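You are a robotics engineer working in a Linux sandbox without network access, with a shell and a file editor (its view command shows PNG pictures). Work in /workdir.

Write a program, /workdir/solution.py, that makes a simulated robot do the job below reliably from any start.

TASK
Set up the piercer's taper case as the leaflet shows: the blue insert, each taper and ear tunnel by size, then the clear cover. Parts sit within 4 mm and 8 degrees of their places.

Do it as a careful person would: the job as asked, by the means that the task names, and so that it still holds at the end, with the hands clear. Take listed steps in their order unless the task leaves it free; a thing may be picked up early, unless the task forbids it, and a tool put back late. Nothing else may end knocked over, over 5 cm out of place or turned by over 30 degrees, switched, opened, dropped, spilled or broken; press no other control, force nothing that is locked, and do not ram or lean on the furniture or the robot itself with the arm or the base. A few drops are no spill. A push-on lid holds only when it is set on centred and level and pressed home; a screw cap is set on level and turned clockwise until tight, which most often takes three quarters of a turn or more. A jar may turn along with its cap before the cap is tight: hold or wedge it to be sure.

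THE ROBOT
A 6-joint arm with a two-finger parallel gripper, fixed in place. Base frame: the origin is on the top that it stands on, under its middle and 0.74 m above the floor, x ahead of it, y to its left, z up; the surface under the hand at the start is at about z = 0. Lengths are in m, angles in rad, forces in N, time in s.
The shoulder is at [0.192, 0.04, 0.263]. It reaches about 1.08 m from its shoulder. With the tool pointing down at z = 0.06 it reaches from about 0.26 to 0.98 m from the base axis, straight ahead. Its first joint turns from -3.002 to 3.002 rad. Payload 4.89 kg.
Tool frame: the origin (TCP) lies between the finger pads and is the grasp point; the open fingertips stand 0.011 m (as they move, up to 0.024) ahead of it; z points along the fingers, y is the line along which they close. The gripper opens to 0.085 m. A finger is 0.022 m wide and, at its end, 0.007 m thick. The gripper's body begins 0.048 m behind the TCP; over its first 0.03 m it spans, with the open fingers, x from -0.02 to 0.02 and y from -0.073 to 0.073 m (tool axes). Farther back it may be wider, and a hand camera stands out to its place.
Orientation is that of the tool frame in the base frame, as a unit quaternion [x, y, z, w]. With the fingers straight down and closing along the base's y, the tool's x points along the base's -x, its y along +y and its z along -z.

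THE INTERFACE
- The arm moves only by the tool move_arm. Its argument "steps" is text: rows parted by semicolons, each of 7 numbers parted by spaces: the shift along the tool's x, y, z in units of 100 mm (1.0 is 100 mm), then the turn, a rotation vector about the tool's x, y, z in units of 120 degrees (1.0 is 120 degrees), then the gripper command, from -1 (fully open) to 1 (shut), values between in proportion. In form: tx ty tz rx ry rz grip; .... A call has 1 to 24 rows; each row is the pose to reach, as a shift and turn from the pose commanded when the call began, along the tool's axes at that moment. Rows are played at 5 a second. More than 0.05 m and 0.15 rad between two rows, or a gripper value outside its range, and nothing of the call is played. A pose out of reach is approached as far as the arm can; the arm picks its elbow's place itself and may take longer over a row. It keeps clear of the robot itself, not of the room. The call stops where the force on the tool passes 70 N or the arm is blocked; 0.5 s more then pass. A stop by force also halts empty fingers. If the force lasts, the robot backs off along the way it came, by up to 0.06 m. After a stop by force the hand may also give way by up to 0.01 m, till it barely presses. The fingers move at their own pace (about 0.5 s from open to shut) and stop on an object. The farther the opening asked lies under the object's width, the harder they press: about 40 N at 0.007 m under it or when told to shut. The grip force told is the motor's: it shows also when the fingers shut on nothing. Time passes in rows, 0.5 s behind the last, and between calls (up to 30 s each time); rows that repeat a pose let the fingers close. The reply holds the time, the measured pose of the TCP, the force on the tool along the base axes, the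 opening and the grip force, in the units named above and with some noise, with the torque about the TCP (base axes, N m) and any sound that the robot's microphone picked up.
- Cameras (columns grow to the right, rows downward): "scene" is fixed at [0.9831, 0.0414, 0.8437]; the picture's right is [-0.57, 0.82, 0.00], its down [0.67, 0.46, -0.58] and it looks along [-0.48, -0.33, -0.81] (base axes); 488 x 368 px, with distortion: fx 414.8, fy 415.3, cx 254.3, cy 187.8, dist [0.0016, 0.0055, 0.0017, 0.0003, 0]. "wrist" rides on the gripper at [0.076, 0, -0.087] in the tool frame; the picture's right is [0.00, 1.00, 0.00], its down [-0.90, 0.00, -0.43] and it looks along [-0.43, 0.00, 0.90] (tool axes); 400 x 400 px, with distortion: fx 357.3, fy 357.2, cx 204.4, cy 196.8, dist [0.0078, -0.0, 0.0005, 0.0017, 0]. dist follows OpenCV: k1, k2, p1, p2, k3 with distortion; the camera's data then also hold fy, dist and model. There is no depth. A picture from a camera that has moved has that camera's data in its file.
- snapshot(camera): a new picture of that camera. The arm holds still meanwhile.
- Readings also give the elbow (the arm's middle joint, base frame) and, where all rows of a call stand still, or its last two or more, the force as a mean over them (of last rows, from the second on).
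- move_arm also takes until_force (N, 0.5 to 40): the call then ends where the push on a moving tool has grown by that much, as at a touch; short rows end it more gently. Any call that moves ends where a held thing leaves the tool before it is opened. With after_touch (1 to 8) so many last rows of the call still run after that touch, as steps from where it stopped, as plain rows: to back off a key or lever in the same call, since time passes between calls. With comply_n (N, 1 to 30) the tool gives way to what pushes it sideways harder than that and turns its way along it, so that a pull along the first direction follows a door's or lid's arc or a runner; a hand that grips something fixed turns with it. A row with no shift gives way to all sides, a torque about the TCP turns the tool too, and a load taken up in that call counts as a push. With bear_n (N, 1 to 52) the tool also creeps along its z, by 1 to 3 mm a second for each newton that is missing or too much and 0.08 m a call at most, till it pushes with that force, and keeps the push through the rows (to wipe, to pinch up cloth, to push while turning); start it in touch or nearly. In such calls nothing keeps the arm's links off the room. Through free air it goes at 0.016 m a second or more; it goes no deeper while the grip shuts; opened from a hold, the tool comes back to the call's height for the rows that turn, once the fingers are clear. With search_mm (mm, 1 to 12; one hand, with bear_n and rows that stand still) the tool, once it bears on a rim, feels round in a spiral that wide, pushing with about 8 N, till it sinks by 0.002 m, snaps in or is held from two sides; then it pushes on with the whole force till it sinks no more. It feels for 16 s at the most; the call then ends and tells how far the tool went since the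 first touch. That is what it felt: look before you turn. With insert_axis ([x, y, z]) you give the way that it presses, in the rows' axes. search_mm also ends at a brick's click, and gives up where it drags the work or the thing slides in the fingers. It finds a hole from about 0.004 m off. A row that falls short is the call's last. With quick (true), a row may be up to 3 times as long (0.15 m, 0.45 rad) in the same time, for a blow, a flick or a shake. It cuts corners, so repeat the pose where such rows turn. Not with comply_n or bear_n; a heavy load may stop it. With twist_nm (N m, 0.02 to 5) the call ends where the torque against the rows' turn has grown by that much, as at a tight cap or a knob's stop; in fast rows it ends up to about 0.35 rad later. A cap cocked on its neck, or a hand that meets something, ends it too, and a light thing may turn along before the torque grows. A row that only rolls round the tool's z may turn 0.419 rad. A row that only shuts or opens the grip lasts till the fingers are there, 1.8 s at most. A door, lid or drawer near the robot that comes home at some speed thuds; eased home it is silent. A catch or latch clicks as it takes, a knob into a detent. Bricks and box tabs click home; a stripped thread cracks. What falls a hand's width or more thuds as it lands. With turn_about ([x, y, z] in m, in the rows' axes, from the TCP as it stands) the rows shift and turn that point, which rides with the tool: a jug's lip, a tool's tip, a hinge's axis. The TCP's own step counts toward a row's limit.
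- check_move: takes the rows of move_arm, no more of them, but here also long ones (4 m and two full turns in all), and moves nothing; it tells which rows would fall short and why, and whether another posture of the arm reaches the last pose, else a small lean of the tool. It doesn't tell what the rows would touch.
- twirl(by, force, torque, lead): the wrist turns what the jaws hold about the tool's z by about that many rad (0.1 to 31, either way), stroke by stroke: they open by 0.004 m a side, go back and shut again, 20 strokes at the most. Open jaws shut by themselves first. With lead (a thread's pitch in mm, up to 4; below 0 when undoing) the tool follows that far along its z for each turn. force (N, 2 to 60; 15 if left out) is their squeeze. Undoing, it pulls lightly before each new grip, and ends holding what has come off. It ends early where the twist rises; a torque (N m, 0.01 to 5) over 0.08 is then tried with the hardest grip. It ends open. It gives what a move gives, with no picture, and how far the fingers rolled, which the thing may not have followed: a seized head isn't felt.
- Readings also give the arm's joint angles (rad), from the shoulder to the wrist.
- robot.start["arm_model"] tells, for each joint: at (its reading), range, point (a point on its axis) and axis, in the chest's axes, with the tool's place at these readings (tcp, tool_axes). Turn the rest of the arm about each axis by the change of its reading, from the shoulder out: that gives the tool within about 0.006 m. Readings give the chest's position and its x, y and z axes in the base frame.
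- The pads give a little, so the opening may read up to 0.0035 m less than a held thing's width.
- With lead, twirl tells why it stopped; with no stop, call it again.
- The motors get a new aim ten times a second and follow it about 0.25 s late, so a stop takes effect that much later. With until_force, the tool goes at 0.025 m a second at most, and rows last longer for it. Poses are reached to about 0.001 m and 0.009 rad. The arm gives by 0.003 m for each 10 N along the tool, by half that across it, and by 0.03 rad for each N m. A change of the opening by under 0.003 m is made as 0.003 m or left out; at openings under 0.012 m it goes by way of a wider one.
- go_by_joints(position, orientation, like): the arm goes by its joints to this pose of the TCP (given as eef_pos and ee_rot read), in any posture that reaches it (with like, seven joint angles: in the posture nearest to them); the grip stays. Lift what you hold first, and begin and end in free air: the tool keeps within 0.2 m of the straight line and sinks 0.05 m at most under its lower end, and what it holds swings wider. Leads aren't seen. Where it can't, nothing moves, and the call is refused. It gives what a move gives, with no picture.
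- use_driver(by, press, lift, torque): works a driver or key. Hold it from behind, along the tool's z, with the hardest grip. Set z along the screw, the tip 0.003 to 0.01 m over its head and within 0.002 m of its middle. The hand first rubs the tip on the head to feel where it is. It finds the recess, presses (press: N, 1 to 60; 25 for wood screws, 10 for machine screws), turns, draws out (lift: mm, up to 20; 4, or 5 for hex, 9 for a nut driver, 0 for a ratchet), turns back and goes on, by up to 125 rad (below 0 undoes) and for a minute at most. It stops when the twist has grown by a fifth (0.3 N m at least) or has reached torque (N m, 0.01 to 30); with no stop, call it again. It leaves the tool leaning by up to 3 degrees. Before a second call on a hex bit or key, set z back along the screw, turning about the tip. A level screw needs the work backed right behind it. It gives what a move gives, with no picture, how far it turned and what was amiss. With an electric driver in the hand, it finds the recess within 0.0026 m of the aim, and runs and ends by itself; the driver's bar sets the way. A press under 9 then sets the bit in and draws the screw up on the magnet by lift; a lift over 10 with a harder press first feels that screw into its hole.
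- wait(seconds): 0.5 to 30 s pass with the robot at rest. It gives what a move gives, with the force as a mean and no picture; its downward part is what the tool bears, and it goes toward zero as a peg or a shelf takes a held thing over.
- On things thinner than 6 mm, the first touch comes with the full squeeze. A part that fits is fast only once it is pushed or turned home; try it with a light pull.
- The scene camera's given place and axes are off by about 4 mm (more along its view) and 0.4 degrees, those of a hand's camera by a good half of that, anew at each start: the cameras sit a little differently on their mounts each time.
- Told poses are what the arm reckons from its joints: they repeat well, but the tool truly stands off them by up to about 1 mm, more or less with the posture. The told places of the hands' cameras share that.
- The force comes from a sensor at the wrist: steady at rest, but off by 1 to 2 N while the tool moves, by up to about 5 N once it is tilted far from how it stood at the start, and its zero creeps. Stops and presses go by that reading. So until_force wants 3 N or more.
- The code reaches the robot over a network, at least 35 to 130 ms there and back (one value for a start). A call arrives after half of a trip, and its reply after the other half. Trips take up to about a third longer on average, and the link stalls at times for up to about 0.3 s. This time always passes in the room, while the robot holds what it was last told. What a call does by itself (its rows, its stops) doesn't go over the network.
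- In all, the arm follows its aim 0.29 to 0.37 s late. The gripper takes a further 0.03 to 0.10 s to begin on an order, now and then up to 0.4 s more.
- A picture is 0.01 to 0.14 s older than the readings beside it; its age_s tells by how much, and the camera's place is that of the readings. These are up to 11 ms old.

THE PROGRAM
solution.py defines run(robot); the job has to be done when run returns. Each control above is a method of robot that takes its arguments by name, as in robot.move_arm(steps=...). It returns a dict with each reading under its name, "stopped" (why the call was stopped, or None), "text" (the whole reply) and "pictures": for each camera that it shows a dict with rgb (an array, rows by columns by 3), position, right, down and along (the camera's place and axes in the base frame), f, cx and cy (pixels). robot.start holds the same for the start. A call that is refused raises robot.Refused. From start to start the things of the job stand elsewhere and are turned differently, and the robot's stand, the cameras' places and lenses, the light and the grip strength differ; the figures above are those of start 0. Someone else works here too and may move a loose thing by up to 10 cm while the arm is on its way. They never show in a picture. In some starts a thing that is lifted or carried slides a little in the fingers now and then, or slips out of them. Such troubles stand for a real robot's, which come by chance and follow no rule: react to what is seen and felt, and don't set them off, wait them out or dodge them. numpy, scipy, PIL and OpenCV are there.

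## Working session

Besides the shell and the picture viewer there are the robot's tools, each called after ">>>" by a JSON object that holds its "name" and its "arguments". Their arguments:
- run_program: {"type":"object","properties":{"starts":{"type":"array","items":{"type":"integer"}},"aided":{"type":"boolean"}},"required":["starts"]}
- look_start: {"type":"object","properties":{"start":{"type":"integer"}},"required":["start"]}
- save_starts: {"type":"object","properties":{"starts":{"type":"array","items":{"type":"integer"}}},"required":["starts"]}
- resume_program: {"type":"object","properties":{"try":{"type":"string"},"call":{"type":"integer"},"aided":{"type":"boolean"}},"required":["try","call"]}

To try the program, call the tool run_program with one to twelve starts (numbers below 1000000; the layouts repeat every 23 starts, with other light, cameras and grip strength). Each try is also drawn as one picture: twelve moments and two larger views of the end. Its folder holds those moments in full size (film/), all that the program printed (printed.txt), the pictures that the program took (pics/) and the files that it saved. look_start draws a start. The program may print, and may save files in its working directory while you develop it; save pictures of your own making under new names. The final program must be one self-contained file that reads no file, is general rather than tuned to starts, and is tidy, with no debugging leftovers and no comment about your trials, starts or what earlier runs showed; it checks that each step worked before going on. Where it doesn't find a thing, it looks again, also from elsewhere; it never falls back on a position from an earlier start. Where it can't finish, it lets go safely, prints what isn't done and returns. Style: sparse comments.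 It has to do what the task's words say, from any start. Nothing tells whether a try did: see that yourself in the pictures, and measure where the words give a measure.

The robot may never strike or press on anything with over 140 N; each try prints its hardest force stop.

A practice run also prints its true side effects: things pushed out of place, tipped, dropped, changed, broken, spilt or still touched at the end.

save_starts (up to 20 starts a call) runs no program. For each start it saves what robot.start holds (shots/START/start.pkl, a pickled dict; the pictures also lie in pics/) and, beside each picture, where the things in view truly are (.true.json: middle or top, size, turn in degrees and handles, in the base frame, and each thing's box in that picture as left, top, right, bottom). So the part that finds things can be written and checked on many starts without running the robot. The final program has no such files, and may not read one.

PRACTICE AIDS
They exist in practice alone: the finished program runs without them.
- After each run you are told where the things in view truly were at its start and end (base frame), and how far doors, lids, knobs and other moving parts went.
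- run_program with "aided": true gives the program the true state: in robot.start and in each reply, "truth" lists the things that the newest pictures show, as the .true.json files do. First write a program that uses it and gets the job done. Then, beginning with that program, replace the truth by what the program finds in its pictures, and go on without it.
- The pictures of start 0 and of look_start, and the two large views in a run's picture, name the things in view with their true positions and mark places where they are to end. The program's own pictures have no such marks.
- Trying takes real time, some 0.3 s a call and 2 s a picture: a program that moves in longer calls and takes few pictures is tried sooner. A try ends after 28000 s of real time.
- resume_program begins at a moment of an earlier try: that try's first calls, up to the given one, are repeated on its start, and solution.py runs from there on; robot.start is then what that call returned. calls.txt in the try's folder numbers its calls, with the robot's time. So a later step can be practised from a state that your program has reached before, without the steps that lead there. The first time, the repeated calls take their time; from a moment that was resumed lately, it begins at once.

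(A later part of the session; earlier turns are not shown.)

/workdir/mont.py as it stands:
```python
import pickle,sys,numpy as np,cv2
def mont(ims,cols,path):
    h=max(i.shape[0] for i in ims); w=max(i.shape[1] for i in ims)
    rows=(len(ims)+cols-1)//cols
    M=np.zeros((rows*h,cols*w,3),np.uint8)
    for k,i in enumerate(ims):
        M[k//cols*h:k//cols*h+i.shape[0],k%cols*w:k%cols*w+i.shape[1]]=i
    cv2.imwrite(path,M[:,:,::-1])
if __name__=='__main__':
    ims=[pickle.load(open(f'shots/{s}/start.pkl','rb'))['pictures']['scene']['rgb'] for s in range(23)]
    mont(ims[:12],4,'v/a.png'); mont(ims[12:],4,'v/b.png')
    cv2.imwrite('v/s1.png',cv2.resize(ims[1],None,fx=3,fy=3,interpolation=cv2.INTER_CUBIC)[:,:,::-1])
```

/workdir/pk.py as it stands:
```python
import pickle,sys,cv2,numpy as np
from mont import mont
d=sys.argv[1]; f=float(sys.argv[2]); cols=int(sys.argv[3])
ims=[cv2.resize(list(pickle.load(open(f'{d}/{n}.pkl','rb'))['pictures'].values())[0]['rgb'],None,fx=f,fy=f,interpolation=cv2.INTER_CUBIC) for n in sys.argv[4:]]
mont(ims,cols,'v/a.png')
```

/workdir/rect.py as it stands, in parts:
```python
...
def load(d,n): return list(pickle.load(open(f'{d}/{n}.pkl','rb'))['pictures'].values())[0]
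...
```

View /workdir/v/a.png

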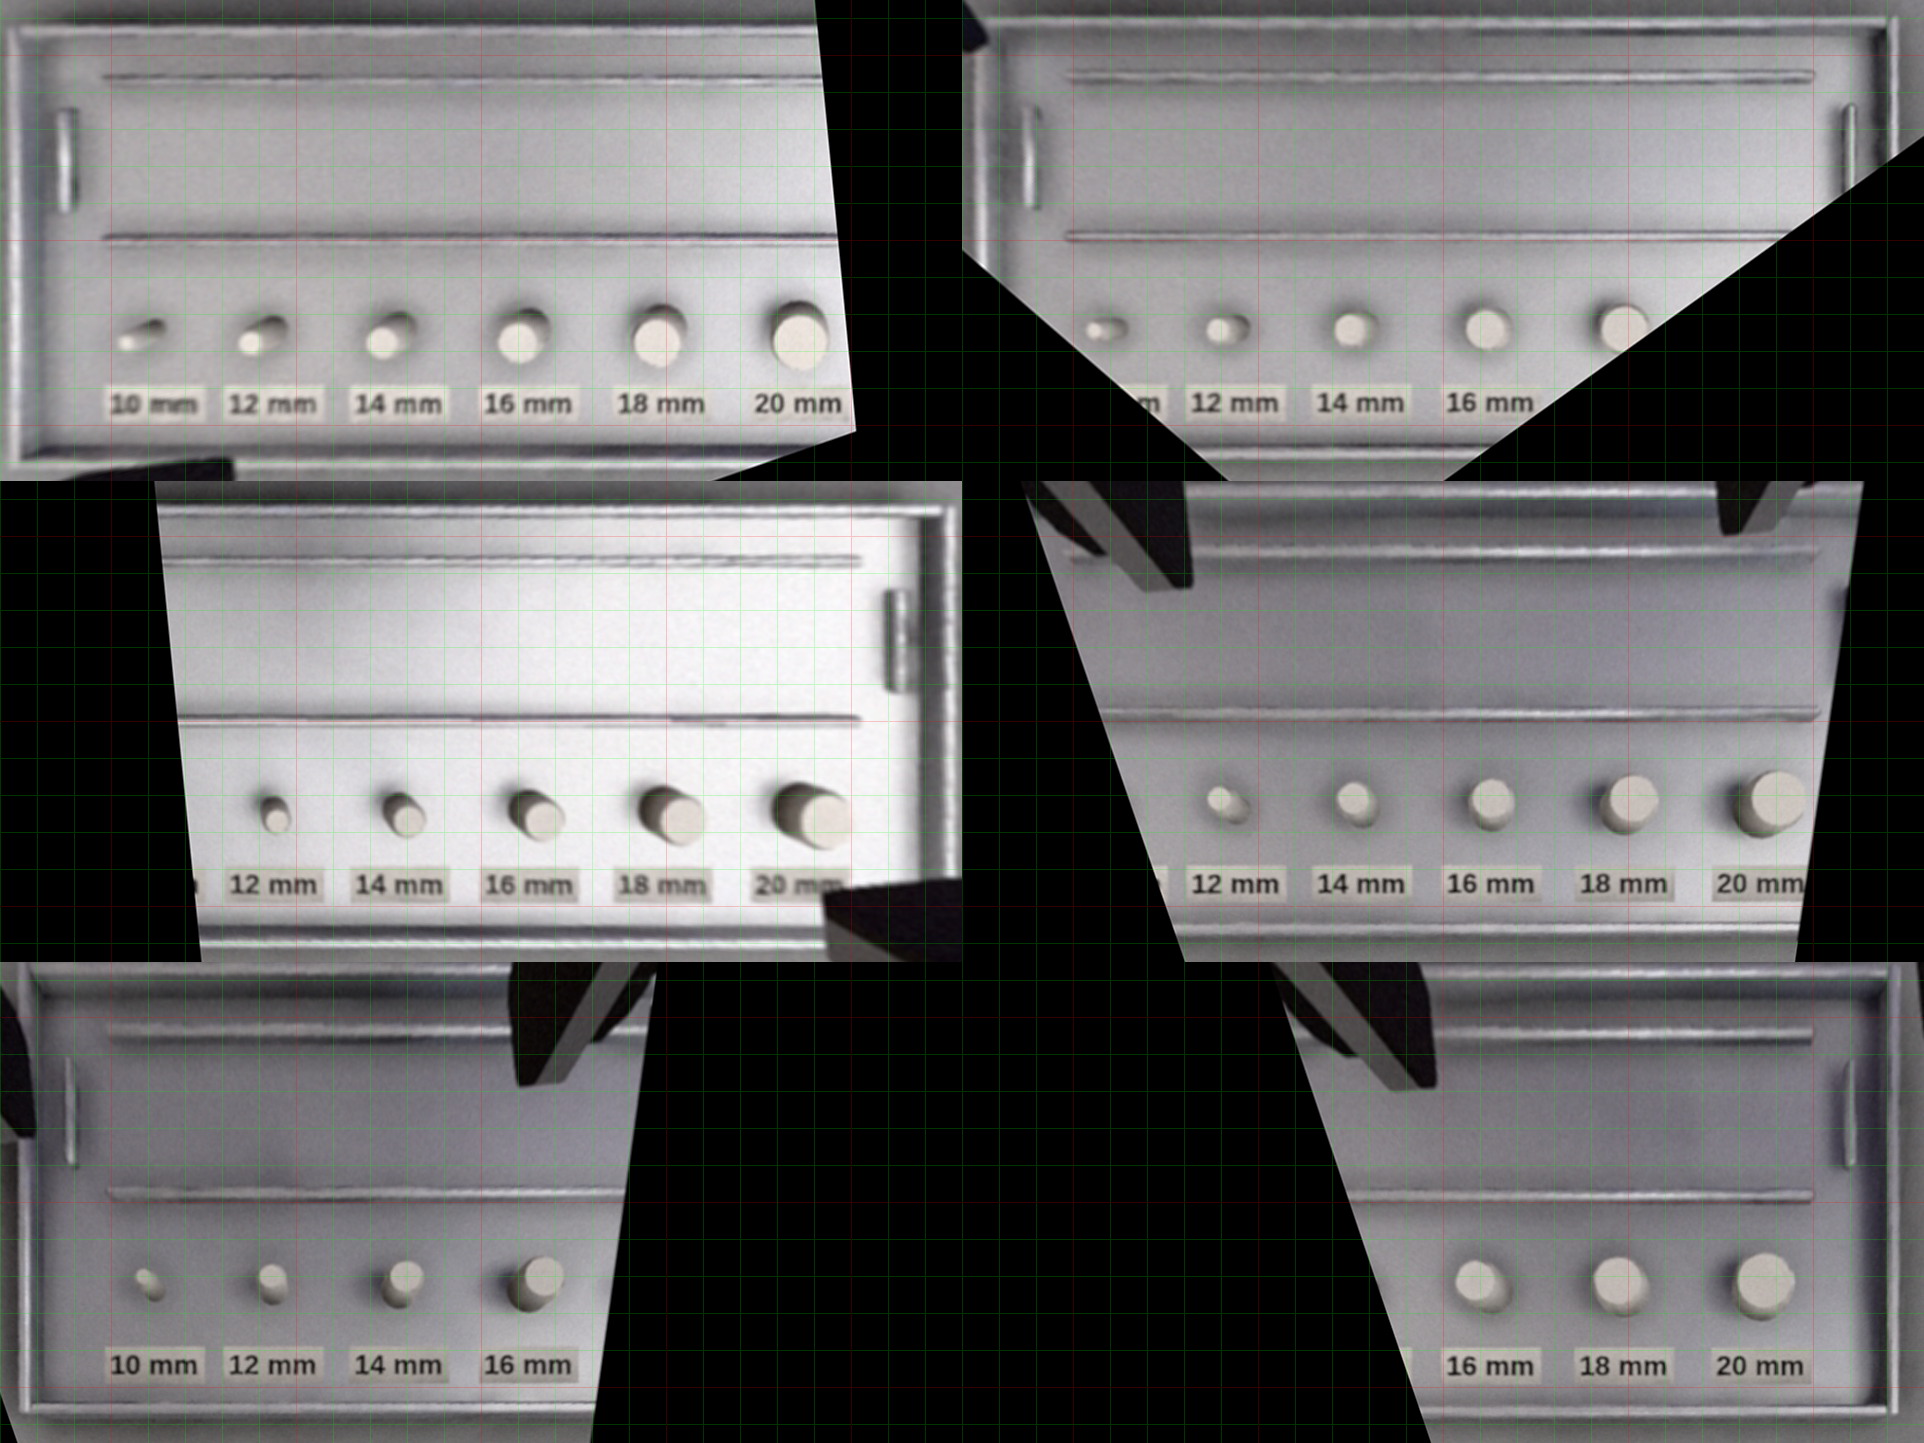

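View /workdir/v/b.png

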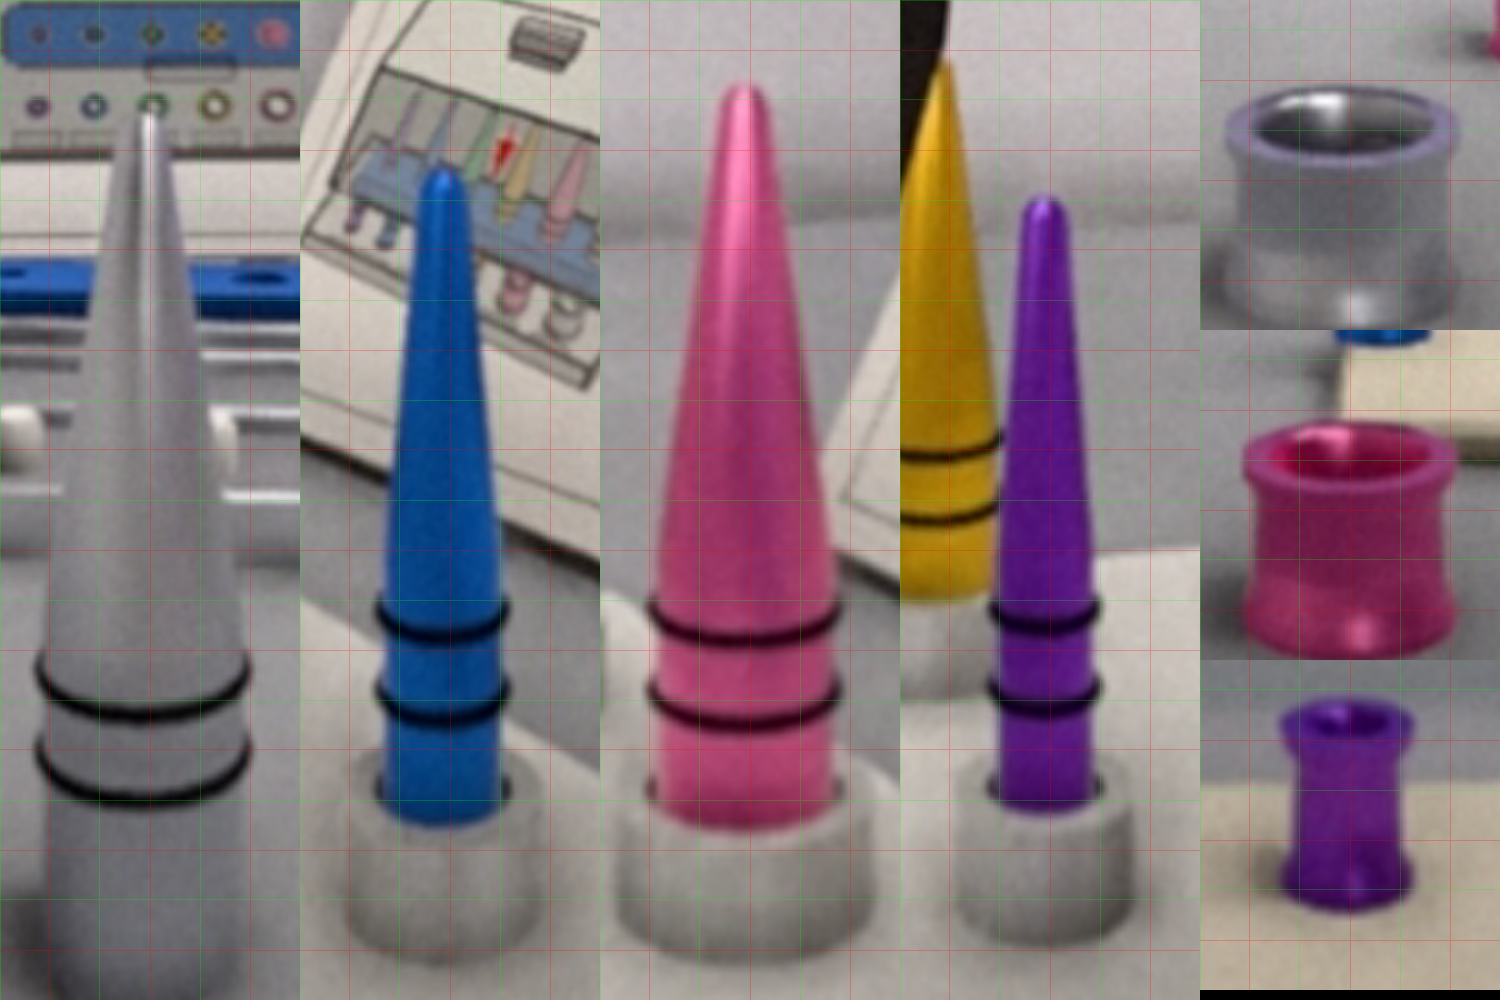

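```bash
cd /workdir; python3 - <<'E'
import pickle,numpy as np,glob
from scipy.spatial.transform import Rotation as Rot
np.set_printoptions(precision=2,suppress=True,linewidth=200)
def show(n,b,c):
    A=Rot.from_matrix(np.stack([c['right'],c['down'],c['along']],1)).as_matrix()
    R=Rot.from_quat(b['ee_rot']).as_matrix()
    a=np.arctan2(.43,.903); M=np.array([[0,1,0],[-np.cos(a),0,-np.sin(a)],[-np.sin(a),0,np.cos(a)]]).T
    Rt=A@M.T
    print(n,R.T@(c['position']-b['eef_pos'])*1e3,Rt.T@(c['position']-b['eef_pos'])*1e3,Rot.from_matrix(R.T@Rt).as_rotvec()*1e3,c['f'],c['cx'],c['cy'])
for n in 'cal0 cal1 cal2 cal3 cal4 cal5 cal6 cal7 cal8 fing-1 fing0 fing0.5 st1 st2 tu1'.split():
    r=pickle.load(open(f'runs/005_start0/{n}.pkl','rb')); show(n,r['before'],r['pictures']['wrist'])
for s in range(8):
    r=pickle.load(open(f'shots/{s}/start.pkl','rb')); show(s,r,r['pictures']['wrist'])
E
python3 pk.py runs/005_start0 1.2 4 fing-1 fing0 fing0.5 fing0.8
```

```text
cal0 [ 73.97   0.27 -86.15] [ 73.82   0.19 -86.28] [ 1.29 -1.73 -0.37] 357.3 204.4 196.8
cal1 [ 74.73  -1.45 -86.48] [ 74.73  -1.39 -86.48] [ 0.64 -0.05 -1.52] 357.3 204.4 196.8
cal2 [ 73.9    0.15 -86.4 ] [ 73.85   0.15 -86.45] [-0.16 -0.62  0.13] 357.3 204.4 196.8
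cal3 [ 74.64   1.55 -86.28] [ 74.66   1.56 -86.26] [ 0.3   0.24 -0.47] 357.3 204.4 196.8
cal4 [ 76.87   1.59 -86.3 ] [ 76.89   1.73 -86.28] [-0.72  0.25 -0.89] 357.3 204.4 196.8
cal5 [ 77.43  -0.08 -86.56] [ 77.51   0.06 -86.48] [-0.19  0.93 -1.6 ] 357.3 204.4 196.8
cal6 [ 75.82   1.57 -86.39] [ 75.77   1.54 -86.43] [ 0.42 -0.61 -0.08] 357.3 204.4 196.8
cal7 [ 75.7    1.64 -86.4 ] [ 75.67   1.77 -86.42] [-1.09 -0.31 -0.36] 357.3 204.4 196.8
cal8 [ 75.9    1.74 -86.6 ] [ 75.93   1.83 -86.57] [-0.72  0.36 -0.32] 357.3 204.4 196.8
fing-1 [ 73.8    0.25 -86.6 ] [ 73.74   0.35 -86.65] [ 0.01 -0.71 -1.31] 357.3 204.4 196.8
fing0 [ 73.8   -0.15 -86.5 ] [ 73.7   -0.06 -86.59] [ 0.05 -1.2  -1.29] 357.3 204.4 196.8
fing0.5 [ 73.9    0.15 -86.3 ] [ 73.77   0.23 -86.41] [ 0.06 -1.52 -1.1 ] 357.3 204.4 196.8
st1 [ 76.21   1.72 -86.87] [ 76.22   1.95 -86.86] [-2.37  0.15 -0.32] 357.3 204.4 196.8
st2 [ 76.04   1.73 -86.22] [ 75.94   1.86 -86.3 ] [-0.8  -1.12 -0.88] 357.3 204.4 196.8
tu1 [ 76.43   1.95 -86.77] [ 76.37   2.02 -86.83] [ 0.48 -0.66 -1.48] 357.3 204.4 196.8
0 [ 73.8    0.47 -86.2 ] [ 73.82   0.47 -86.19] [ 0.55  0.18 -0.58] 357.3 204.4 196.8
1 [ 77.3   1.1 -86.2] [ 77.27   1.19 -86.23] [-0.76 -0.4  -0.37] 357.3 204.4 196.8
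2 [ 73.8   -0.05 -86.5 ] [ 73.71  -0.15 -86.58] [ 1.21 -1.03 -0.04] 357.3 204.4 196.8
3 [ 75.6   -1.45 -86.4 ] [ 75.55  -1.52 -86.45] [ 0.18 -0.62  0.77] 357.3 204.4 196.8
4 [ 77.3   0.7 -86.4] [ 77.29   0.54 -86.41] [ 0.93 -0.18  1.01] 357.3 204.4 196.8
5 [ 76.4   1.5 -86.4] [ 76.42   1.73 -86.38] [-1.64  0.27 -1.12] 357.3 204.4 196.8
6 [ 77.4  -1.2 -86.5] [ 77.23  -1.13 -86.65] [-0.8  -1.96  0.03] 357.3 204.4 196.8
7 [ 75.47   1.73 -86.45] [ 75.34   1.67 -86.57] [ 0.25 -1.51  0.45] 357.3 204.4 196.8
```

View /workdir/v/a.png

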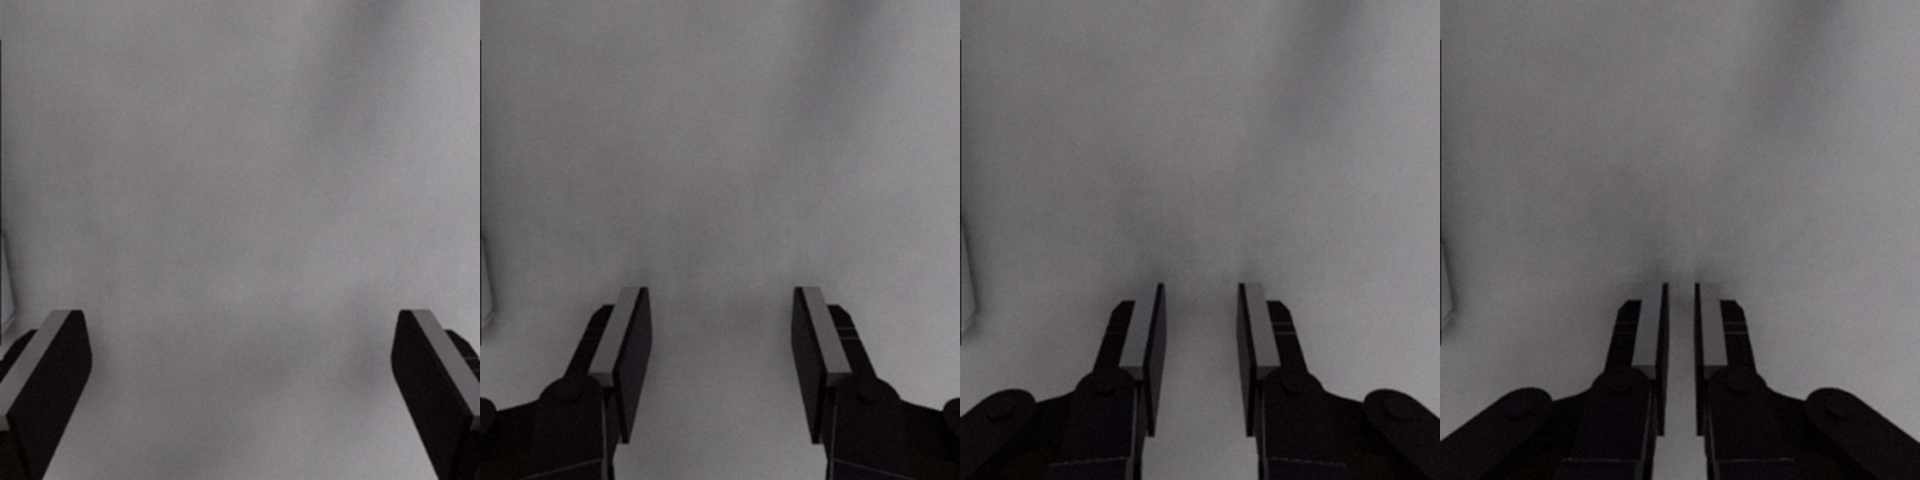

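```bash
mkdir -p /workdir/src; cd /workdir; cat > src/a_head.py <<'E'
"""Sets up the taper case: the insert, six tapers, six ear tunnels, then the cover."""
import copy
from collections import namedtuple

import cv2
import numpy as np
from scipy.spatial.transform import Rotation

MM = 1e-3
UP = np.array([0.0, 0.0, 1.0])


class Trouble(Exception):
    """A step did not work."""


def rot(vector):
    return cv2.Rodrigues(np.asarray(vector, float))[0]


def rotvec(matrix):
    return Rotation.from_matrix(matrix).as_rotvec()


def spin(yaw):
    return rot([0.0, 0.0, yaw])


def unit(v):
    return v / (np.linalg.norm(v, axis=-1, keepdims=True) + 1e-12)


def wrap(angle):
    return (angle + np.pi) % (2 * np.pi) - np.pi


def heading(v):
    return np.arctan2(v[1], v[0])


def grid(*axes):
    return np.stack(np.meshgrid(*axes, indexing="ij"), -1).reshape(-1, len(axes))


class Frame(namedtuple("Frame", "p R")):
    def __call__(self, points):
        return np.asarray(points) @ self.R.T + self.p

    def __matmul__(self, other):
        return Frame(self(other.p), self.R @ other.R)

    def inv(self):
        return Frame(-self.R.T @ self.p, self.R.T)

    def moved(self, shift, turn=(0.0, 0.0, 0.0)):
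        return Frame(self.p + shift, rot(turn) @ self.R)


class Pose(namedtuple("Pose", "p yaw lean")):
    """A tool pose with level jaws. The fingers point away from the camera's side along yaw,
    lean tips them that way, and yaw is not wrapped: it tells how far the wrist is wound."""

    @property
    def frame(self):
        return Frame(self.p, spin(self.yaw) @ rot([0.0, np.pi - self.lean, 0.0]))

    def shifted(self, shift):
        return self._replace(p=self.p + shift)

    def raised(self, z):
        return self._replace(p=np.r_[self.p[:2], max(z, self.p[2])])

    def toward(self, other, share):
        return Pose(*(a + share * (b - a) for a, b in zip(self, other)))

E
cat > src/b_arm.py <<'E'

# ---------------------------------------------------------------- the arm

FULL_OPENING = 0.085


def fingertip(opening):
    """How far the fingertips stand ahead of the TCP."""
    return np.sqrt(0.0572 ** 2 - (opening / 2 - 0.0058) ** 2) - 0.0332


def hand_boxes(opening):
    """The hand as boxes (low corner, high corner) in the tool frame; the pads come first."""
    y, tip = opening / 2 / MM, fingertip(opening) / MM
    knuckle = 59 + 14 * opening / FULL_OPENING
    finger = [(11, y, y + 7.5, tip - 38, tip), (8, y + 7, y + 15, tip - 38, tip - 13),
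              (13, y + 3, y + 22, tip - 46, tip - 36), (20, y + 1, y + 31, tip - 60, tip - 44),
              (20, min(y, 12), (y + 31 + knuckle) / 2, -52, tip - 56), (20, 0, knuckle, -95, -48)]
    boxes = [((-x, min(s * a, s * b), top), (x, max(s * a, s * b), end))
             for x, a, b, top, end in finger for s in (1, -1)]
    boxes += [((-40, -42, -190), (40, 42, -78)), ((40, -24, -135), (105, 24, -76))]
    return np.array(boxes) * MM


class Kinematics:
    ELBOW_RANGE = (0.30, 2.74)

    def __init__(self, start):
        model = start["arm_model"]
        self.joints = [i for i, axis in enumerate(model["axis"]) if np.any(axis)]
        chest = Frame(np.array(start["chest position"]), np.array(start["chest axes"]).T)
        self.at = np.array(model["at"])[self.joints]
        self.axes = unit(np.array(model["axis"])[self.joints] @ chest.R.T)
        self.points = chest(np.array(model["point"])[self.joints])
        self.tool = chest @ Frame(np.array(model["tcp"]), np.array(model["tool_axes"]).T)
        self.limits = np.array(model["range"])[self.joints] + [0.04, -0.04]
        self.limits[2] = self.ELBOW_RANGE
        self.seed = self.at + 0.0
        self.seed[1:5] = [0.5, 1.9, 2.4, np.pi / 2]

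    def forward(self, q):
        R, t = np.tile(np.eye(3), (len(q), 1, 1)), np.zeros((len(q), 3))
        points, axes = [], []
        for axis, point, angle in zip(self.axes, self.points, (q - self.at).T):
            points.append(R @ point + t)
            axes.append(R @ axis)
            R = R @ Rotation.from_rotvec(np.outer(angle, axis)).as_matrix()
            t = points[-1] - R @ point
        return R @ self.tool.p + t, R @ self.tool.R, np.stack(points, 1), np.stack(axes, 1)

    def solve(self, poses):
        """For each pose: whether it is in reach, and the joints' points and axes there."""
        p = np.array([pose.p for pose in poses])
        R = np.array([pose.frame.R for pose in poses])
        wrist = p - 0.24 * R[:, :, 2]
        q = np.tile(self.seed, (len(p), 1))
        q[:, 0] = heading(wrist.T) - np.arcsin(0.13 / np.maximum(np.hypot(*wrist.T[:2]), 0.15))
        q[:, 5] = q[:, 0] - [pose.yaw for pose in poses]
        for _ in range(14):
            tcp, axes_now, points, axes = self.forward(q)
            error = np.c_[p - tcp, 0.3 * rotvec(R @ axes_now.transpose(0, 2, 1))]
            J = np.concatenate([np.cross(axes, tcp[:, None] - points), 0.3 * axes], 2)
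            step = np.linalg.solve(J @ J.transpose(0, 2, 1) + 1e-4 * np.eye(6), J @ error[..., None])[..., 0]
            q += step / np.maximum(1.0, np.abs(step).max(1, keepdims=True) / 0.5)
        ok = (np.linalg.norm(error, axis=1) < MM) & (np.abs(np.sin(q[:, 4])) > 0.3)
        return ok & np.all((q > self.limits[:, 0]) & (q < self.limits[:, 1]), 1), points, axes


class Arm:
    def __init__(self, robot):
        self.robot = robot
        self.reading = robot.start
        self.kinematics = Kinematics(robot.start)
        self.opening = self.reading["width"]
        self.resync()

    @property
    def tool(self):
        return Frame(np.array(self.reading["eef_pos"]), Rotation.from_quat(self.reading["ee_rot"]).as_matrix())

    @property
    def width(self):
        return self.reading["width"]

    def resync(self):
        self.command = self.tool
        R, joints = self.command.R, self.reading["joint angles"]
        wound = joints[0] - joints[-1]
        yaw = wound + wrap(heading(R[:, 1]) - np.pi / 2 - wound)
        ahead = spin(yaw)[:, 0]
        self.pose = Pose(self.command.p, yaw, np.arctan2(R[:, 2] @ ahead, -R[2, 2]))

    def steps(self, poses):
        grip = np.clip(1 - 2 * self.opening / FULL_OPENING, -1, 1)
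        rows = [self.command.inv() @ pose.frame for pose in poses]
        return ";".join(" ".join(f"{v:.6f}" for v in np.r_[row.p * 10, rotvec(row.R) / np.radians(120), grip])
                        for row in rows)

    def rows(self, path, stride=0.045, turn=0.14):
        rows = []
        for a, b in zip([self.pose] + path, path):
            n = max(1, int(np.ceil(max(np.linalg.norm(b.p - a.p) / stride,
                                       np.hypot(b.yaw - a.yaw, b.lean - a.lean) / turn))))
            rows += [a.toward(b, k / n) for k in range(1, n + 1)]
        return rows

    def play(self, rows, **options):
        """Plays up to 24 rows and tells whether all were reached."""
        before = self.pose
        self.reading = self.robot.move_arm(steps=self.steps(rows), **options)
        self.pose, self.command = rows[-1], rows[-1].frame
        stopped = self.reading["stopped"]
        if stopped and "row's line" in stopped and len({(r.yaw, r.lean) for r in rows + [before]}) == 1:
            way = unit(rows[-1].p - rows[0].p)
            self.pose = self.pose.shifted(way * (way @ (self.tool.p - self.pose.p)))
            self.command = self.pose.frame
        elif stopped or "out of reach" in self.reading["text"]:
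            self.resync()
            return False
        return not stopped

    def move(self, *path, stride=0.045, turn=0.14):
        rows = self.rows(list(path), stride, turn)
        rows.append(rows[-1])
        for i in range(0, len(rows), 24):
            if not self.play(rows[i:i + 24]):
                raise Trouble(self.reading["stopped"] or "a pose was out of reach")

    def feel(self, pose, force, stride=0.002):
        """Goes toward a pose and tells whether it touched something on the way."""
        stride = max(stride, np.linalg.norm(pose.p - self.pose.p) / 22)
        rows = self.rows([pose], stride)
        return not self.play(rows + rows[-1:], until_force=force)

    def set_opening(self, opening):
        self.opening = opening
        self.play([self.pose] * 3)

E
cat > src/dev_log.py <<'E'

import pickle, time as _time
_LOG = open('log.txt', 'w')
def log(*a):
    print(*a, file=_LOG, flush=True)
np.set_printoptions(precision=1, suppress=True, linewidth=200)
E
cat > src/x_collect.py <<'E'

CAM = np.array([0.0757, 0, -0.0864]); ALONG = np.array([-0.43, 0, 0.903])
def run(robot):
    a = Arm(robot); shots = []; truth = {}
    def note(r):
        for t in r.get('truth', []):
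            truth[t['name'] + (str(round(t['size'][0] * 1000)) if t['name'] in ('taper', 'ear tunnel') else str(round(t['centre'][0], 1)) if t['name'] == 'twine reel' else '')] = t
    note(robot.start)
    def snap(tag):
        r = robot.snapshot(camera='wrist'); note(r)
        shots.append(dict(tag=tag, pic=r['pictures']['wrist'], reading={k: v for k, v in a.reading.items() if k not in ('pictures', 'truth')}, truth=dict(truth)))
    def go(pose, tag, z=0.22):
        if not a.kinematics.solve([pose, pose.raised(z)])[0].all():
            log('unreachable', tag, pose); return False
        try:
            a.move(a.pose.raised(z), pose.raised(z), pose)
        except Trouble as e:
            log('trouble', tag, pose, a.reading['text']); return False
        log(tag, (a.tool.p - pose.p) * 1e3, a.reading['joint angles']); snap(tag); return True
    def aim(tgt, yaw, up, back):
        eye = np.array(tgt) + [0, 0, up] - spin(yaw) @ [back, 0, 0]
        return Pose(eye - Pose(np.zeros(3), yaw, 0).frame(CAM), yaw, 0)
    a.move(a.pose.raised(0.32))
    for x, y in [(0.28, -0.22), (0.47, -0.22), (0.66, -0.22), (0.85, -0.22), (0.85, 0.0), (0.66, 0.0), (0.47, 0.0), (0.28, 0.0)]:
        go(Pose(np.array([x, y, 0.31]), -np.pi / 2, -0.15), 'survey', 0.31)
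    def az(p): return heading(p) - 0.3
    for name in ('ear tunnel24', 'taper case', 'taper insert', 'taper22', 'taper12', 'case cover'):
        if name not in truth: log('no', name); continue
        c = np.array(truth[name]['centre']); c[2] = 0
        if name == 'taper case':
            for dy in (0, np.pi / 2, -np.pi / 2): go(aim(c, az(c) + dy, 0.27, 0.07), name)
        elif name == 'taper insert':
            go(aim(c, -np.pi / 2, 0.27, 0.1), name)
        elif name == 'case cover':
            y0 = np.radians(truth[name]['yaw']); y0 = az(c) + wrap(2 * (y0 - az(c))) / 2
            go(aim(c, y0, 0.40, 0.03), name); go(aim(c, y0, 0.25, 0.076), name); go(aim(c, -np.pi / 2, 0.33, 0.13), name)
        elif name.startswith('taper'):
            go(aim(c, az(c), 0.26, 0.04), name) or go(aim(c, az(c), 0.26, 0.12), name); go(aim(c, az(c) - 0.7, 0.22, 0.15), name)
        else:
            go(aim(c, -np.pi / 2, 0.21, 0.02), name); go(aim(c, -np.pi / 2, 0.19, 0.09), name)
    for name, t in list(truth.items()):
        if name.startswith('ear') and t['tilt'] > 5 and name != 'ear tunnel24':
            c = np.array(t['centre']); c[2] = 0
            go(aim(c, -np.pi / 2, 0.24, 0.02), name); go(aim(c, -np.pi / 2 + 0.5, 0.22, 0.1), name)
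    pickle.dump(dict(shots=shots, truth=truth, start={k: v for k, v in robot.start.items()}), open('data.pkl', 'wb'))
E
cat src/a_head.py src/dev_log.py src/b_arm.py src/x_collect.py > solution.py
python3 - <<'E'
exec(open('/workdir/src/a_head.py').read()+open('/workdir/src/b_arm.py').read())
import pickle,time
class R: start=pickle.load(open('/workdir/shots/0/start.pkl','rb'))
a=Arm(R); print(a.pose, a.pose.frame.R.round(2), [fingertip(w) for w in (.085,.0428,.0216,.0075)])
for n in ('st1','tu1','cal5','rk3'):
    a.reading=pickle.load(open(f'/workdir/runs/005_start0/{n}.pkl','rb'))['before']; a.resync()
    t=time.time(); ok,p,ax=a.kinematics.solve([a.pose]); print(a.pose,ok,p[0,2].round(3),a.reading['elbow'],time.time()-t)
P=[Pose(np.array([r,0,0.03]),0,0) for r in np.arange(.2,1.05,.01)]
print(np.arange(.2,1.05,.01)[a.kinematics.solve(P)[0]][[0,-1]])
E
```

```text
Pose(p=array([ 0.3515, -0.5066,  0.2584]), yaw=np.float64(0.0), lean=np.float64(0.0)) [[-1.  0.  0.]
 [ 0.  1.  0.]
 [-0.  0. -1.]] [np.float64(0.010674252130378245), np.float64(0.021831627270143483), np.float64(0.023781049481384604), np.float64(0.023963253056487256)]
Pose(p=array([ 0.6066, -0.0417,  0.0905]), yaw=np.float64(-1.5710384992169302), lean=np.float64(0.7518235391753442)) [ True] [0.311 0.002 0.606] [0.3099, 0.002, 0.6062] 0.005674123764038086
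Pose(p=array([ 0.4304, -0.0236,  0.0553]), yaw=np.float64(-1.569757496891479), lean=np.float64(0.7526169432679993)) [ True] [0.286 0.012 0.623] [0.2859, 0.012, 0.6229] 0.004076242446899414
Pose(p=array([ 0.56  , -0.25  ,  0.1392]), yaw=np.float64(-3.143590652929119), lean=np.float64(0.0019980033432977543)) [ True] [ 0.189 -0.1    0.656] [0.1881, -0.1, 0.6558] 0.004092693328857422
Pose(p=array([ 0.7468, -0.2891,  0.0996]), yaw=np.float64(-0.5218405670113098), lean=np.float64(0.7559455153894425)) [ True] [ 0.32  -0.168  0.554] [0.321, -0.1679, 0.5538] 0.00423121452331543
[0.36 0.97]
```

>>> {"name": "run_program", "arguments": {"starts": [24,27,32], "aided": true}}

```text
start 24: the program ran to its end; ended at 82 s after 56 calls; force stops 0; side effects: none; picture: runs/006_start24/film.png
truly, at the start (base frame, m): taper case middle [0.609, -0.06, 0.007], turned 108.0 degrees; taper insert middle [0.621, -0.285, 0.008], turned -169.0 degrees; taper middle [0.812, -0.139, 0.041], turned -179.0 degrees; ear tunnel middle [0.342, -0.169, 0.014], turned -160.0 degrees; taper middle [0.758, -0.199, 0.042], turned -179.0 degrees; ear tunnel middle [0.419, -0.096, 0.007], turned 103.0 degrees; taper middle [0.87, -0.196, 0.044], turned -179.0 degrees; ear tunnel middle [0.282, -0.166, 0.014], turned 156.0 degrees; taper middle [0.868, -0.138, 0.045], turned -179.0 degrees; ear tunnel middle [0.313, -0.227, 0.009], turned -168.0 degrees; taper middle [0.814, -0.197, 0.047], turned -179.0 degrees; ear tunnel middle [0.422, -0.175, 0.011], turned -67.0 degrees; taper middle [0.742, -0.052, 0.042], turned -178.0 degrees; ear tunnel middle [0.417, 0.065, 0.008], turned 105.0 degrees; case cover middle [0.333, -0.328, 0.058], turned 166.0 degrees; drip board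 middle [0.332, -0.144, 0.003], turned -160.0 degrees
truly, at the end (base frame, m): taper case middle [0.609, -0.06, 0.007], turned 108.0 degrees; taper insert middle [0.621, -0.285, 0.008], turned -169.0 degrees; taper middle [0.812, -0.139, 0.041], turned -179.0 degrees; ear tunnel middle [0.342, -0.169, 0.014], turned -160.0 degrees; taper middle [0.758, -0.199, 0.042], turned -179.0 degrees; ear tunnel middle [0.419, -0.096, 0.007], turned 103.0 degrees; taper middle [0.87, -0.196, 0.044], turned -179.0 degrees; ear tunnel middle [0.282, -0.166, 0.014], turned 156.0 degrees; taper middle [0.868, -0.138, 0.045], turned -179.0 degrees; ear tunnel middle [0.313, -0.227, 0.009], turned -168.0 degrees; taper middle [0.814, -0.197, 0.047], turned -179.0 degrees; ear tunnel middle [0.422, -0.175, 0.011], turned -67.0 degrees; taper middle [0.742, -0.052, 0.042], turned -178.0 degrees; ear tunnel middle [0.417, 0.065, 0.008], turned 105.0 degrees; case cover middle [0.333, -0.328, 0.058], turned 166.0 degrees; drip board middle [0.332, -0.144, 0.003], turned -160.0 degrees

start 27: the program ran to its end; ended at 65 s after 44 calls; force stops 0; side effects: none; picture: runs/006_start27/film.png
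truly, at the start (base frame, m): taper case middle [0.695, -0.147, 0.007], turned 91.0 degrees; taper insert middle [0.717, -0.351, 0.008], turned -24.0 degrees; taper middle [0.936, -0.112, 0.041], turned -156.0 degrees; ear tunnel middle [0.446, -0.303, 0.008], turned -1.0 degrees; taper middle [0.908, -0.188, 0.042], turned -156.0 degrees; ear tunnel middle [0.517, -0.188, 0.014], turned 81.0 degrees; taper middle [1.011, -0.142, 0.044], turned -156.0 degrees; ear tunnel middle [0.416, -0.096, 0.014], turned 112.0 degrees; taper middle [0.987, -0.089, 0.045], turned -156.0 degrees; ear tunnel middle [0.351, -0.292, 0.008], turned 68.0 degrees; taper middle [0.959, -0.165, 0.047], turned -156.0 degrees; ear tunnel middle [0.517, -0.312, 0.008], turned -42.0 degrees; taper middle [0.885, -0.135, 0.048], turned -156.0 degrees; ear tunnel middle [0.467, -0.128, 0.014], turned -18.0 degrees; case cover middle [0.426, -0.406, 0.058], turned 0.0 degrees; drip board middle [0.443, -0.159, 0.003], turned 152.0 degrees
truly, at the end (base frame, m): taper case middle [0.695, -0.147, 0.007], turned 91.0 degrees; taper insert middle [0.717, -0.351, 0.008], turned -24.0 degrees; taper middle [0.936, -0.112, 0.041], turned -156.0 degrees; ear tunnel middle [0.446, -0.303, 0.008], turned -1.0 degrees; taper middle [0.908, -0.188, 0.042], turned -156.0 degrees; ear tunnel middle [0.517, -0.188, 0.014], turned 81.0 degrees; taper middle [1.011, -0.142, 0.044], turned -156.0 degrees; ear tunnel middle [0.416, -0.096, 0.014], turned 112.0 degrees; taper middle [0.987, -0.089, 0.045], turned -156.0 degrees; ear tunnel middle [0.351, -0.292, 0.008], turned 68.0 degrees; taper middle [0.959, -0.165, 0.047], turned -156.0 degrees; ear tunnel middle [0.517, -0.312, 0.008], turned -42.0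 degrees; taper middle [0.885, -0.135, 0.048], turned -156.0 degrees; ear tunnel middle [0.467, -0.128, 0.014], turned -18.0 degrees; case cover middle [0.426, -0.406, 0.058], turned 0.0 degrees; drip board middle [0.443, -0.159, 0.003], turned 152.0 degrees

start 32: the program ran to its end; ended at 64 s after 44 calls; force stops 0; side effects: none; picture: runs/006_start32/film.png
truly, at the start (base frame, m): taper case middle [0.643, -0.197, 0.007], turned 62.0 degrees; taper insert middle [0.657, -0.39, 0.008], turned -173.0 degrees; taper middle [0.889, -0.219, 0.041], turned 160.0 degrees; ear tunnel middle [0.389, -0.227, 0.014], turned 178.0 degrees; taper middle [0.816, -0.253, 0.042], turned 160.0 degrees; ear tunnel middle [0.522, -0.01, 0.008], turned -101.0 degrees; taper middle [0.921, -0.293, 0.044], turned 160.0 degrees; ear tunnel middle [0.344, -0.166, 0.014], turned -172.0 degrees; taper middle [0.942, -0.238, 0.045], turned 160.0 degrees; ear tunnel middle [0.335, -0.225, 0.014], turned 178.0 degrees; taper middle [0.869, -0.273, 0.047], turned 160.0 degrees; ear tunnel middle [0.469, -0.211, 0.014], turned 172.0 degrees; taper middle [0.886, -0.105, 0.011], turned 163.0 degrees; ear tunnel middle [0.472, -0.015, 0.008], turned 83.0 degrees; case cover middle [0.366, -0.362, 0.058], turned 168.0 degrees; drip board middle [0.39, -0.2, 0.003], turned 178.0 degrees
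truly, at the end (base frame, m): taper case middle [0.643, -0.197, 0.007], turned 62.0 degrees; taper insert middle [0.657, -0.39, 0.008], turned -173.0 degrees; taper middle [0.889, -0.219, 0.041], turned 160.0 degrees; ear tunnel middle [0.389, -0.227, 0.014], turned 178.0 degrees; taper middle [0.816, -0.253, 0.042], turned 160.0 degrees; ear tunnel middle [0.522, -0.01, 0.008], turned -101.0 degrees; taper middle [0.921, -0.293, 0.044], turned 160.0 degrees; ear tunnel middle [0.344, -0.166, 0.014], turned -172.0 degrees; taper middle [0.942, -0.238, 0.045], turned 160.0 degrees; ear tunnel middle [0.335, -0.225, 0.014], turned 178.0 degrees; taper middle [0.869, -0.273, 0.047], turned 160.0 degrees; ear tunnel middle [0.469, -0.211, 0.014], turned 172.0 degrees; taper middle [0.886, -0.105, 0.011], turned 163.0 degrees; ear tunnel middle [0.472, -0.015, 0.008], turned 83.0 degrees; case cover middle [0.366, -0.362, 0.058], turned 168.0 degrees; drip board middle [0.39, -0.2, 0.003], turned 178.0 degrees
```

```bash
cd /workdir; ls runs; cat runs/*_start24/log.txt | cut -c1-200
```

```text
002_start1
004_start0
005_start0
006_start24
006_start27
006_start32
survey [0.5 0.4 0. ] [-1.267, -0.417, 0.0, 2.215, 1.658, 1.525, 0.3]
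survey [0.4 0.1 0. ] [-0.838, -0.014, 0.0, 1.916, 1.794, 1.473, 0.728]
survey [-0.2  0.  -0.1] [-0.609, 0.384, 0.0, 1.443, 1.744, 1.45, 0.955]
survey [-0.4 -0.6  0. ] [-0.476, 0.881, 0.0, 0.632, 1.445, 1.44, 1.089]
survey [ 0.5 -0.2  0.2] [-0.216, 0.745, 0.0, 0.883, 1.599, 1.424, 1.353]
survey [ 0.2 -0.2  0.3] [-0.286, 0.267, 0.0, 1.613, 1.84, 1.426, 1.283]
survey [0.4 0.  0.1] [-0.421, -0.195, 0.0, 2.089, 1.834, 1.433, 1.147]
survey [ 0.9  1.  -0.6] [-0.805, -0.827, 0.0, 2.375, 1.442, 1.464, 0.761]
ear tunnel24 [0.7 0.1 0.3] [-0.36, 0.019, 0.0, 2.517, 2.534, 1.569, 1.21]
ear tunnel24 [0.1 0.  0.3] [-0.157, 0.106, 0.0, 2.513, 2.618, 1.569, 1.412]
taper case [ 0.4 -0.1  0.4] [-0.353, 0.318, 0.0, 1.913, 2.229, 1.574, 0.045]
taper case [ 0.3 -0.4  0.5] [-0.346, 0.309, 0.0, 1.925, 2.231, 1.567, -1.513]
taper case [ 0.5 -0.2  0.1] [-0.365, 0.304, 0.0, 1.937, 2.241, 1.573, 1.606]
taper insert [ 0.2 -0.3  0.4] [-0.654, 0.44, 0.0, 1.731, 2.169, 1.567, 0.92]
taper22 [ 0.2 -0.2  0.5] [-0.279, 0.656, 0.0, 1.401, 2.058, 1.567, 0.093]
taper22 [0.2 0.  0. ] [-0.188, 0.565, 0.0, 1.684, 2.25, 1.571, 0.883]
taper12 [ 0.3 -0.8  0.2] [-0.365, 0.848, 0.0, 1.056, 1.899, 1.569, 0.108]
taper12 [ 0.2 -0.4  0. ] [-0.283, 0.723, 0.0, 1.401, 2.122, 1.571, 0.892]
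case cover [ 0.1  0.6 -0.6] [-1.11, -0.059, 0.0, 1.974, 1.915, 1.573, -0.864]
case cover [ 0.4  0.7 -0.3] [-1.194, 0.075, 0.0, 2.297, 2.372, 1.573, -0.948]
case cover [ 0.5  0.8 -0.2] [-1.14, -0.185, 0.0, 2.279, 2.098, 1.571, 0.431]
ear tunnel16 [ 0.6  0.4 -0. ] [-0.749, 0.012, 0.0, 2.4, 2.41, 1.571, 0.82]
ear tunnel16 [-0.   0.3 -0.1] [-0.599, -0.019, 0.0, 2.512, 2.494, 1.571, 0.471]
ear tunnel20 [0.1 0.3 0.1] [-1.203, -0.016, 0.0, 2.428, 2.412, 1.569, 0.37]
ear tunnel20 [ 0.2  0.6 -0.2] [-1.14, -0.127, 0.0, 2.608, 2.482, 1.571, -0.066]
ear tunnel22 [ 0.2 -0.1  0.2] [-0.887, 0.103, 0.0, 2.299, 2.402, 1.569, 0.688]
ear tunnel22 [0.4 0.5 0.2] [-0.77, 0.047, 0.0, 2.443, 2.492, 1.569, 0.3]
```

```bash
cd /workdir; cat > ds.py <<'E'
import pickle,sys,cv2,glob
from mont import mont
def data(s): return pickle.load(open(sorted(glob.glob(f'/workdir/runs/*_start{s}/data.pkl'))[-1],'rb'))
if __name__=='__main__':
    d=data(sys.argv[1]); mont([s['pic']['rgb'] for s in d['shots']][:20],5,'v/a.png')
    for k,t in d['truth'].items():
        if k[:3] not in ('ear','tap'): print(k,t)
E
python3 ds.py 32
```

```text
case cover {'name': 'case cover', 'centre': [0.366, -0.362, 0.058], 'size': [0.233, 0.107, 0.116], 'yaw': 168.0, 'tilt': 0, 'foot_top_z': [0.0, 0.116]}
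drip board {'name': 'drip board', 'centre': [0.39, -0.2, 0.003], 'size': [0.16, 0.104, 0.006], 'yaw': 178.0, 'tilt': 0, 'foot_top_z': [0.0, 0.006]}
drying rack {'name': 'drying rack', 'centre': [0.879, -0.246, 0.009], 'size': [0.172, 0.116, 0.017], 'yaw': 160.0, 'tilt': 0, 'foot_top_z': [0.0, 0.017]}
leaflet {'name': 'leaflet', 'centre': [0.722, -0.538, 0.133], 'size': [0.42, 0.193, 0.265], 'yaw': -180.0, 'tilt': 0, 'foot_top_z': [0.0, 0.265]}
```

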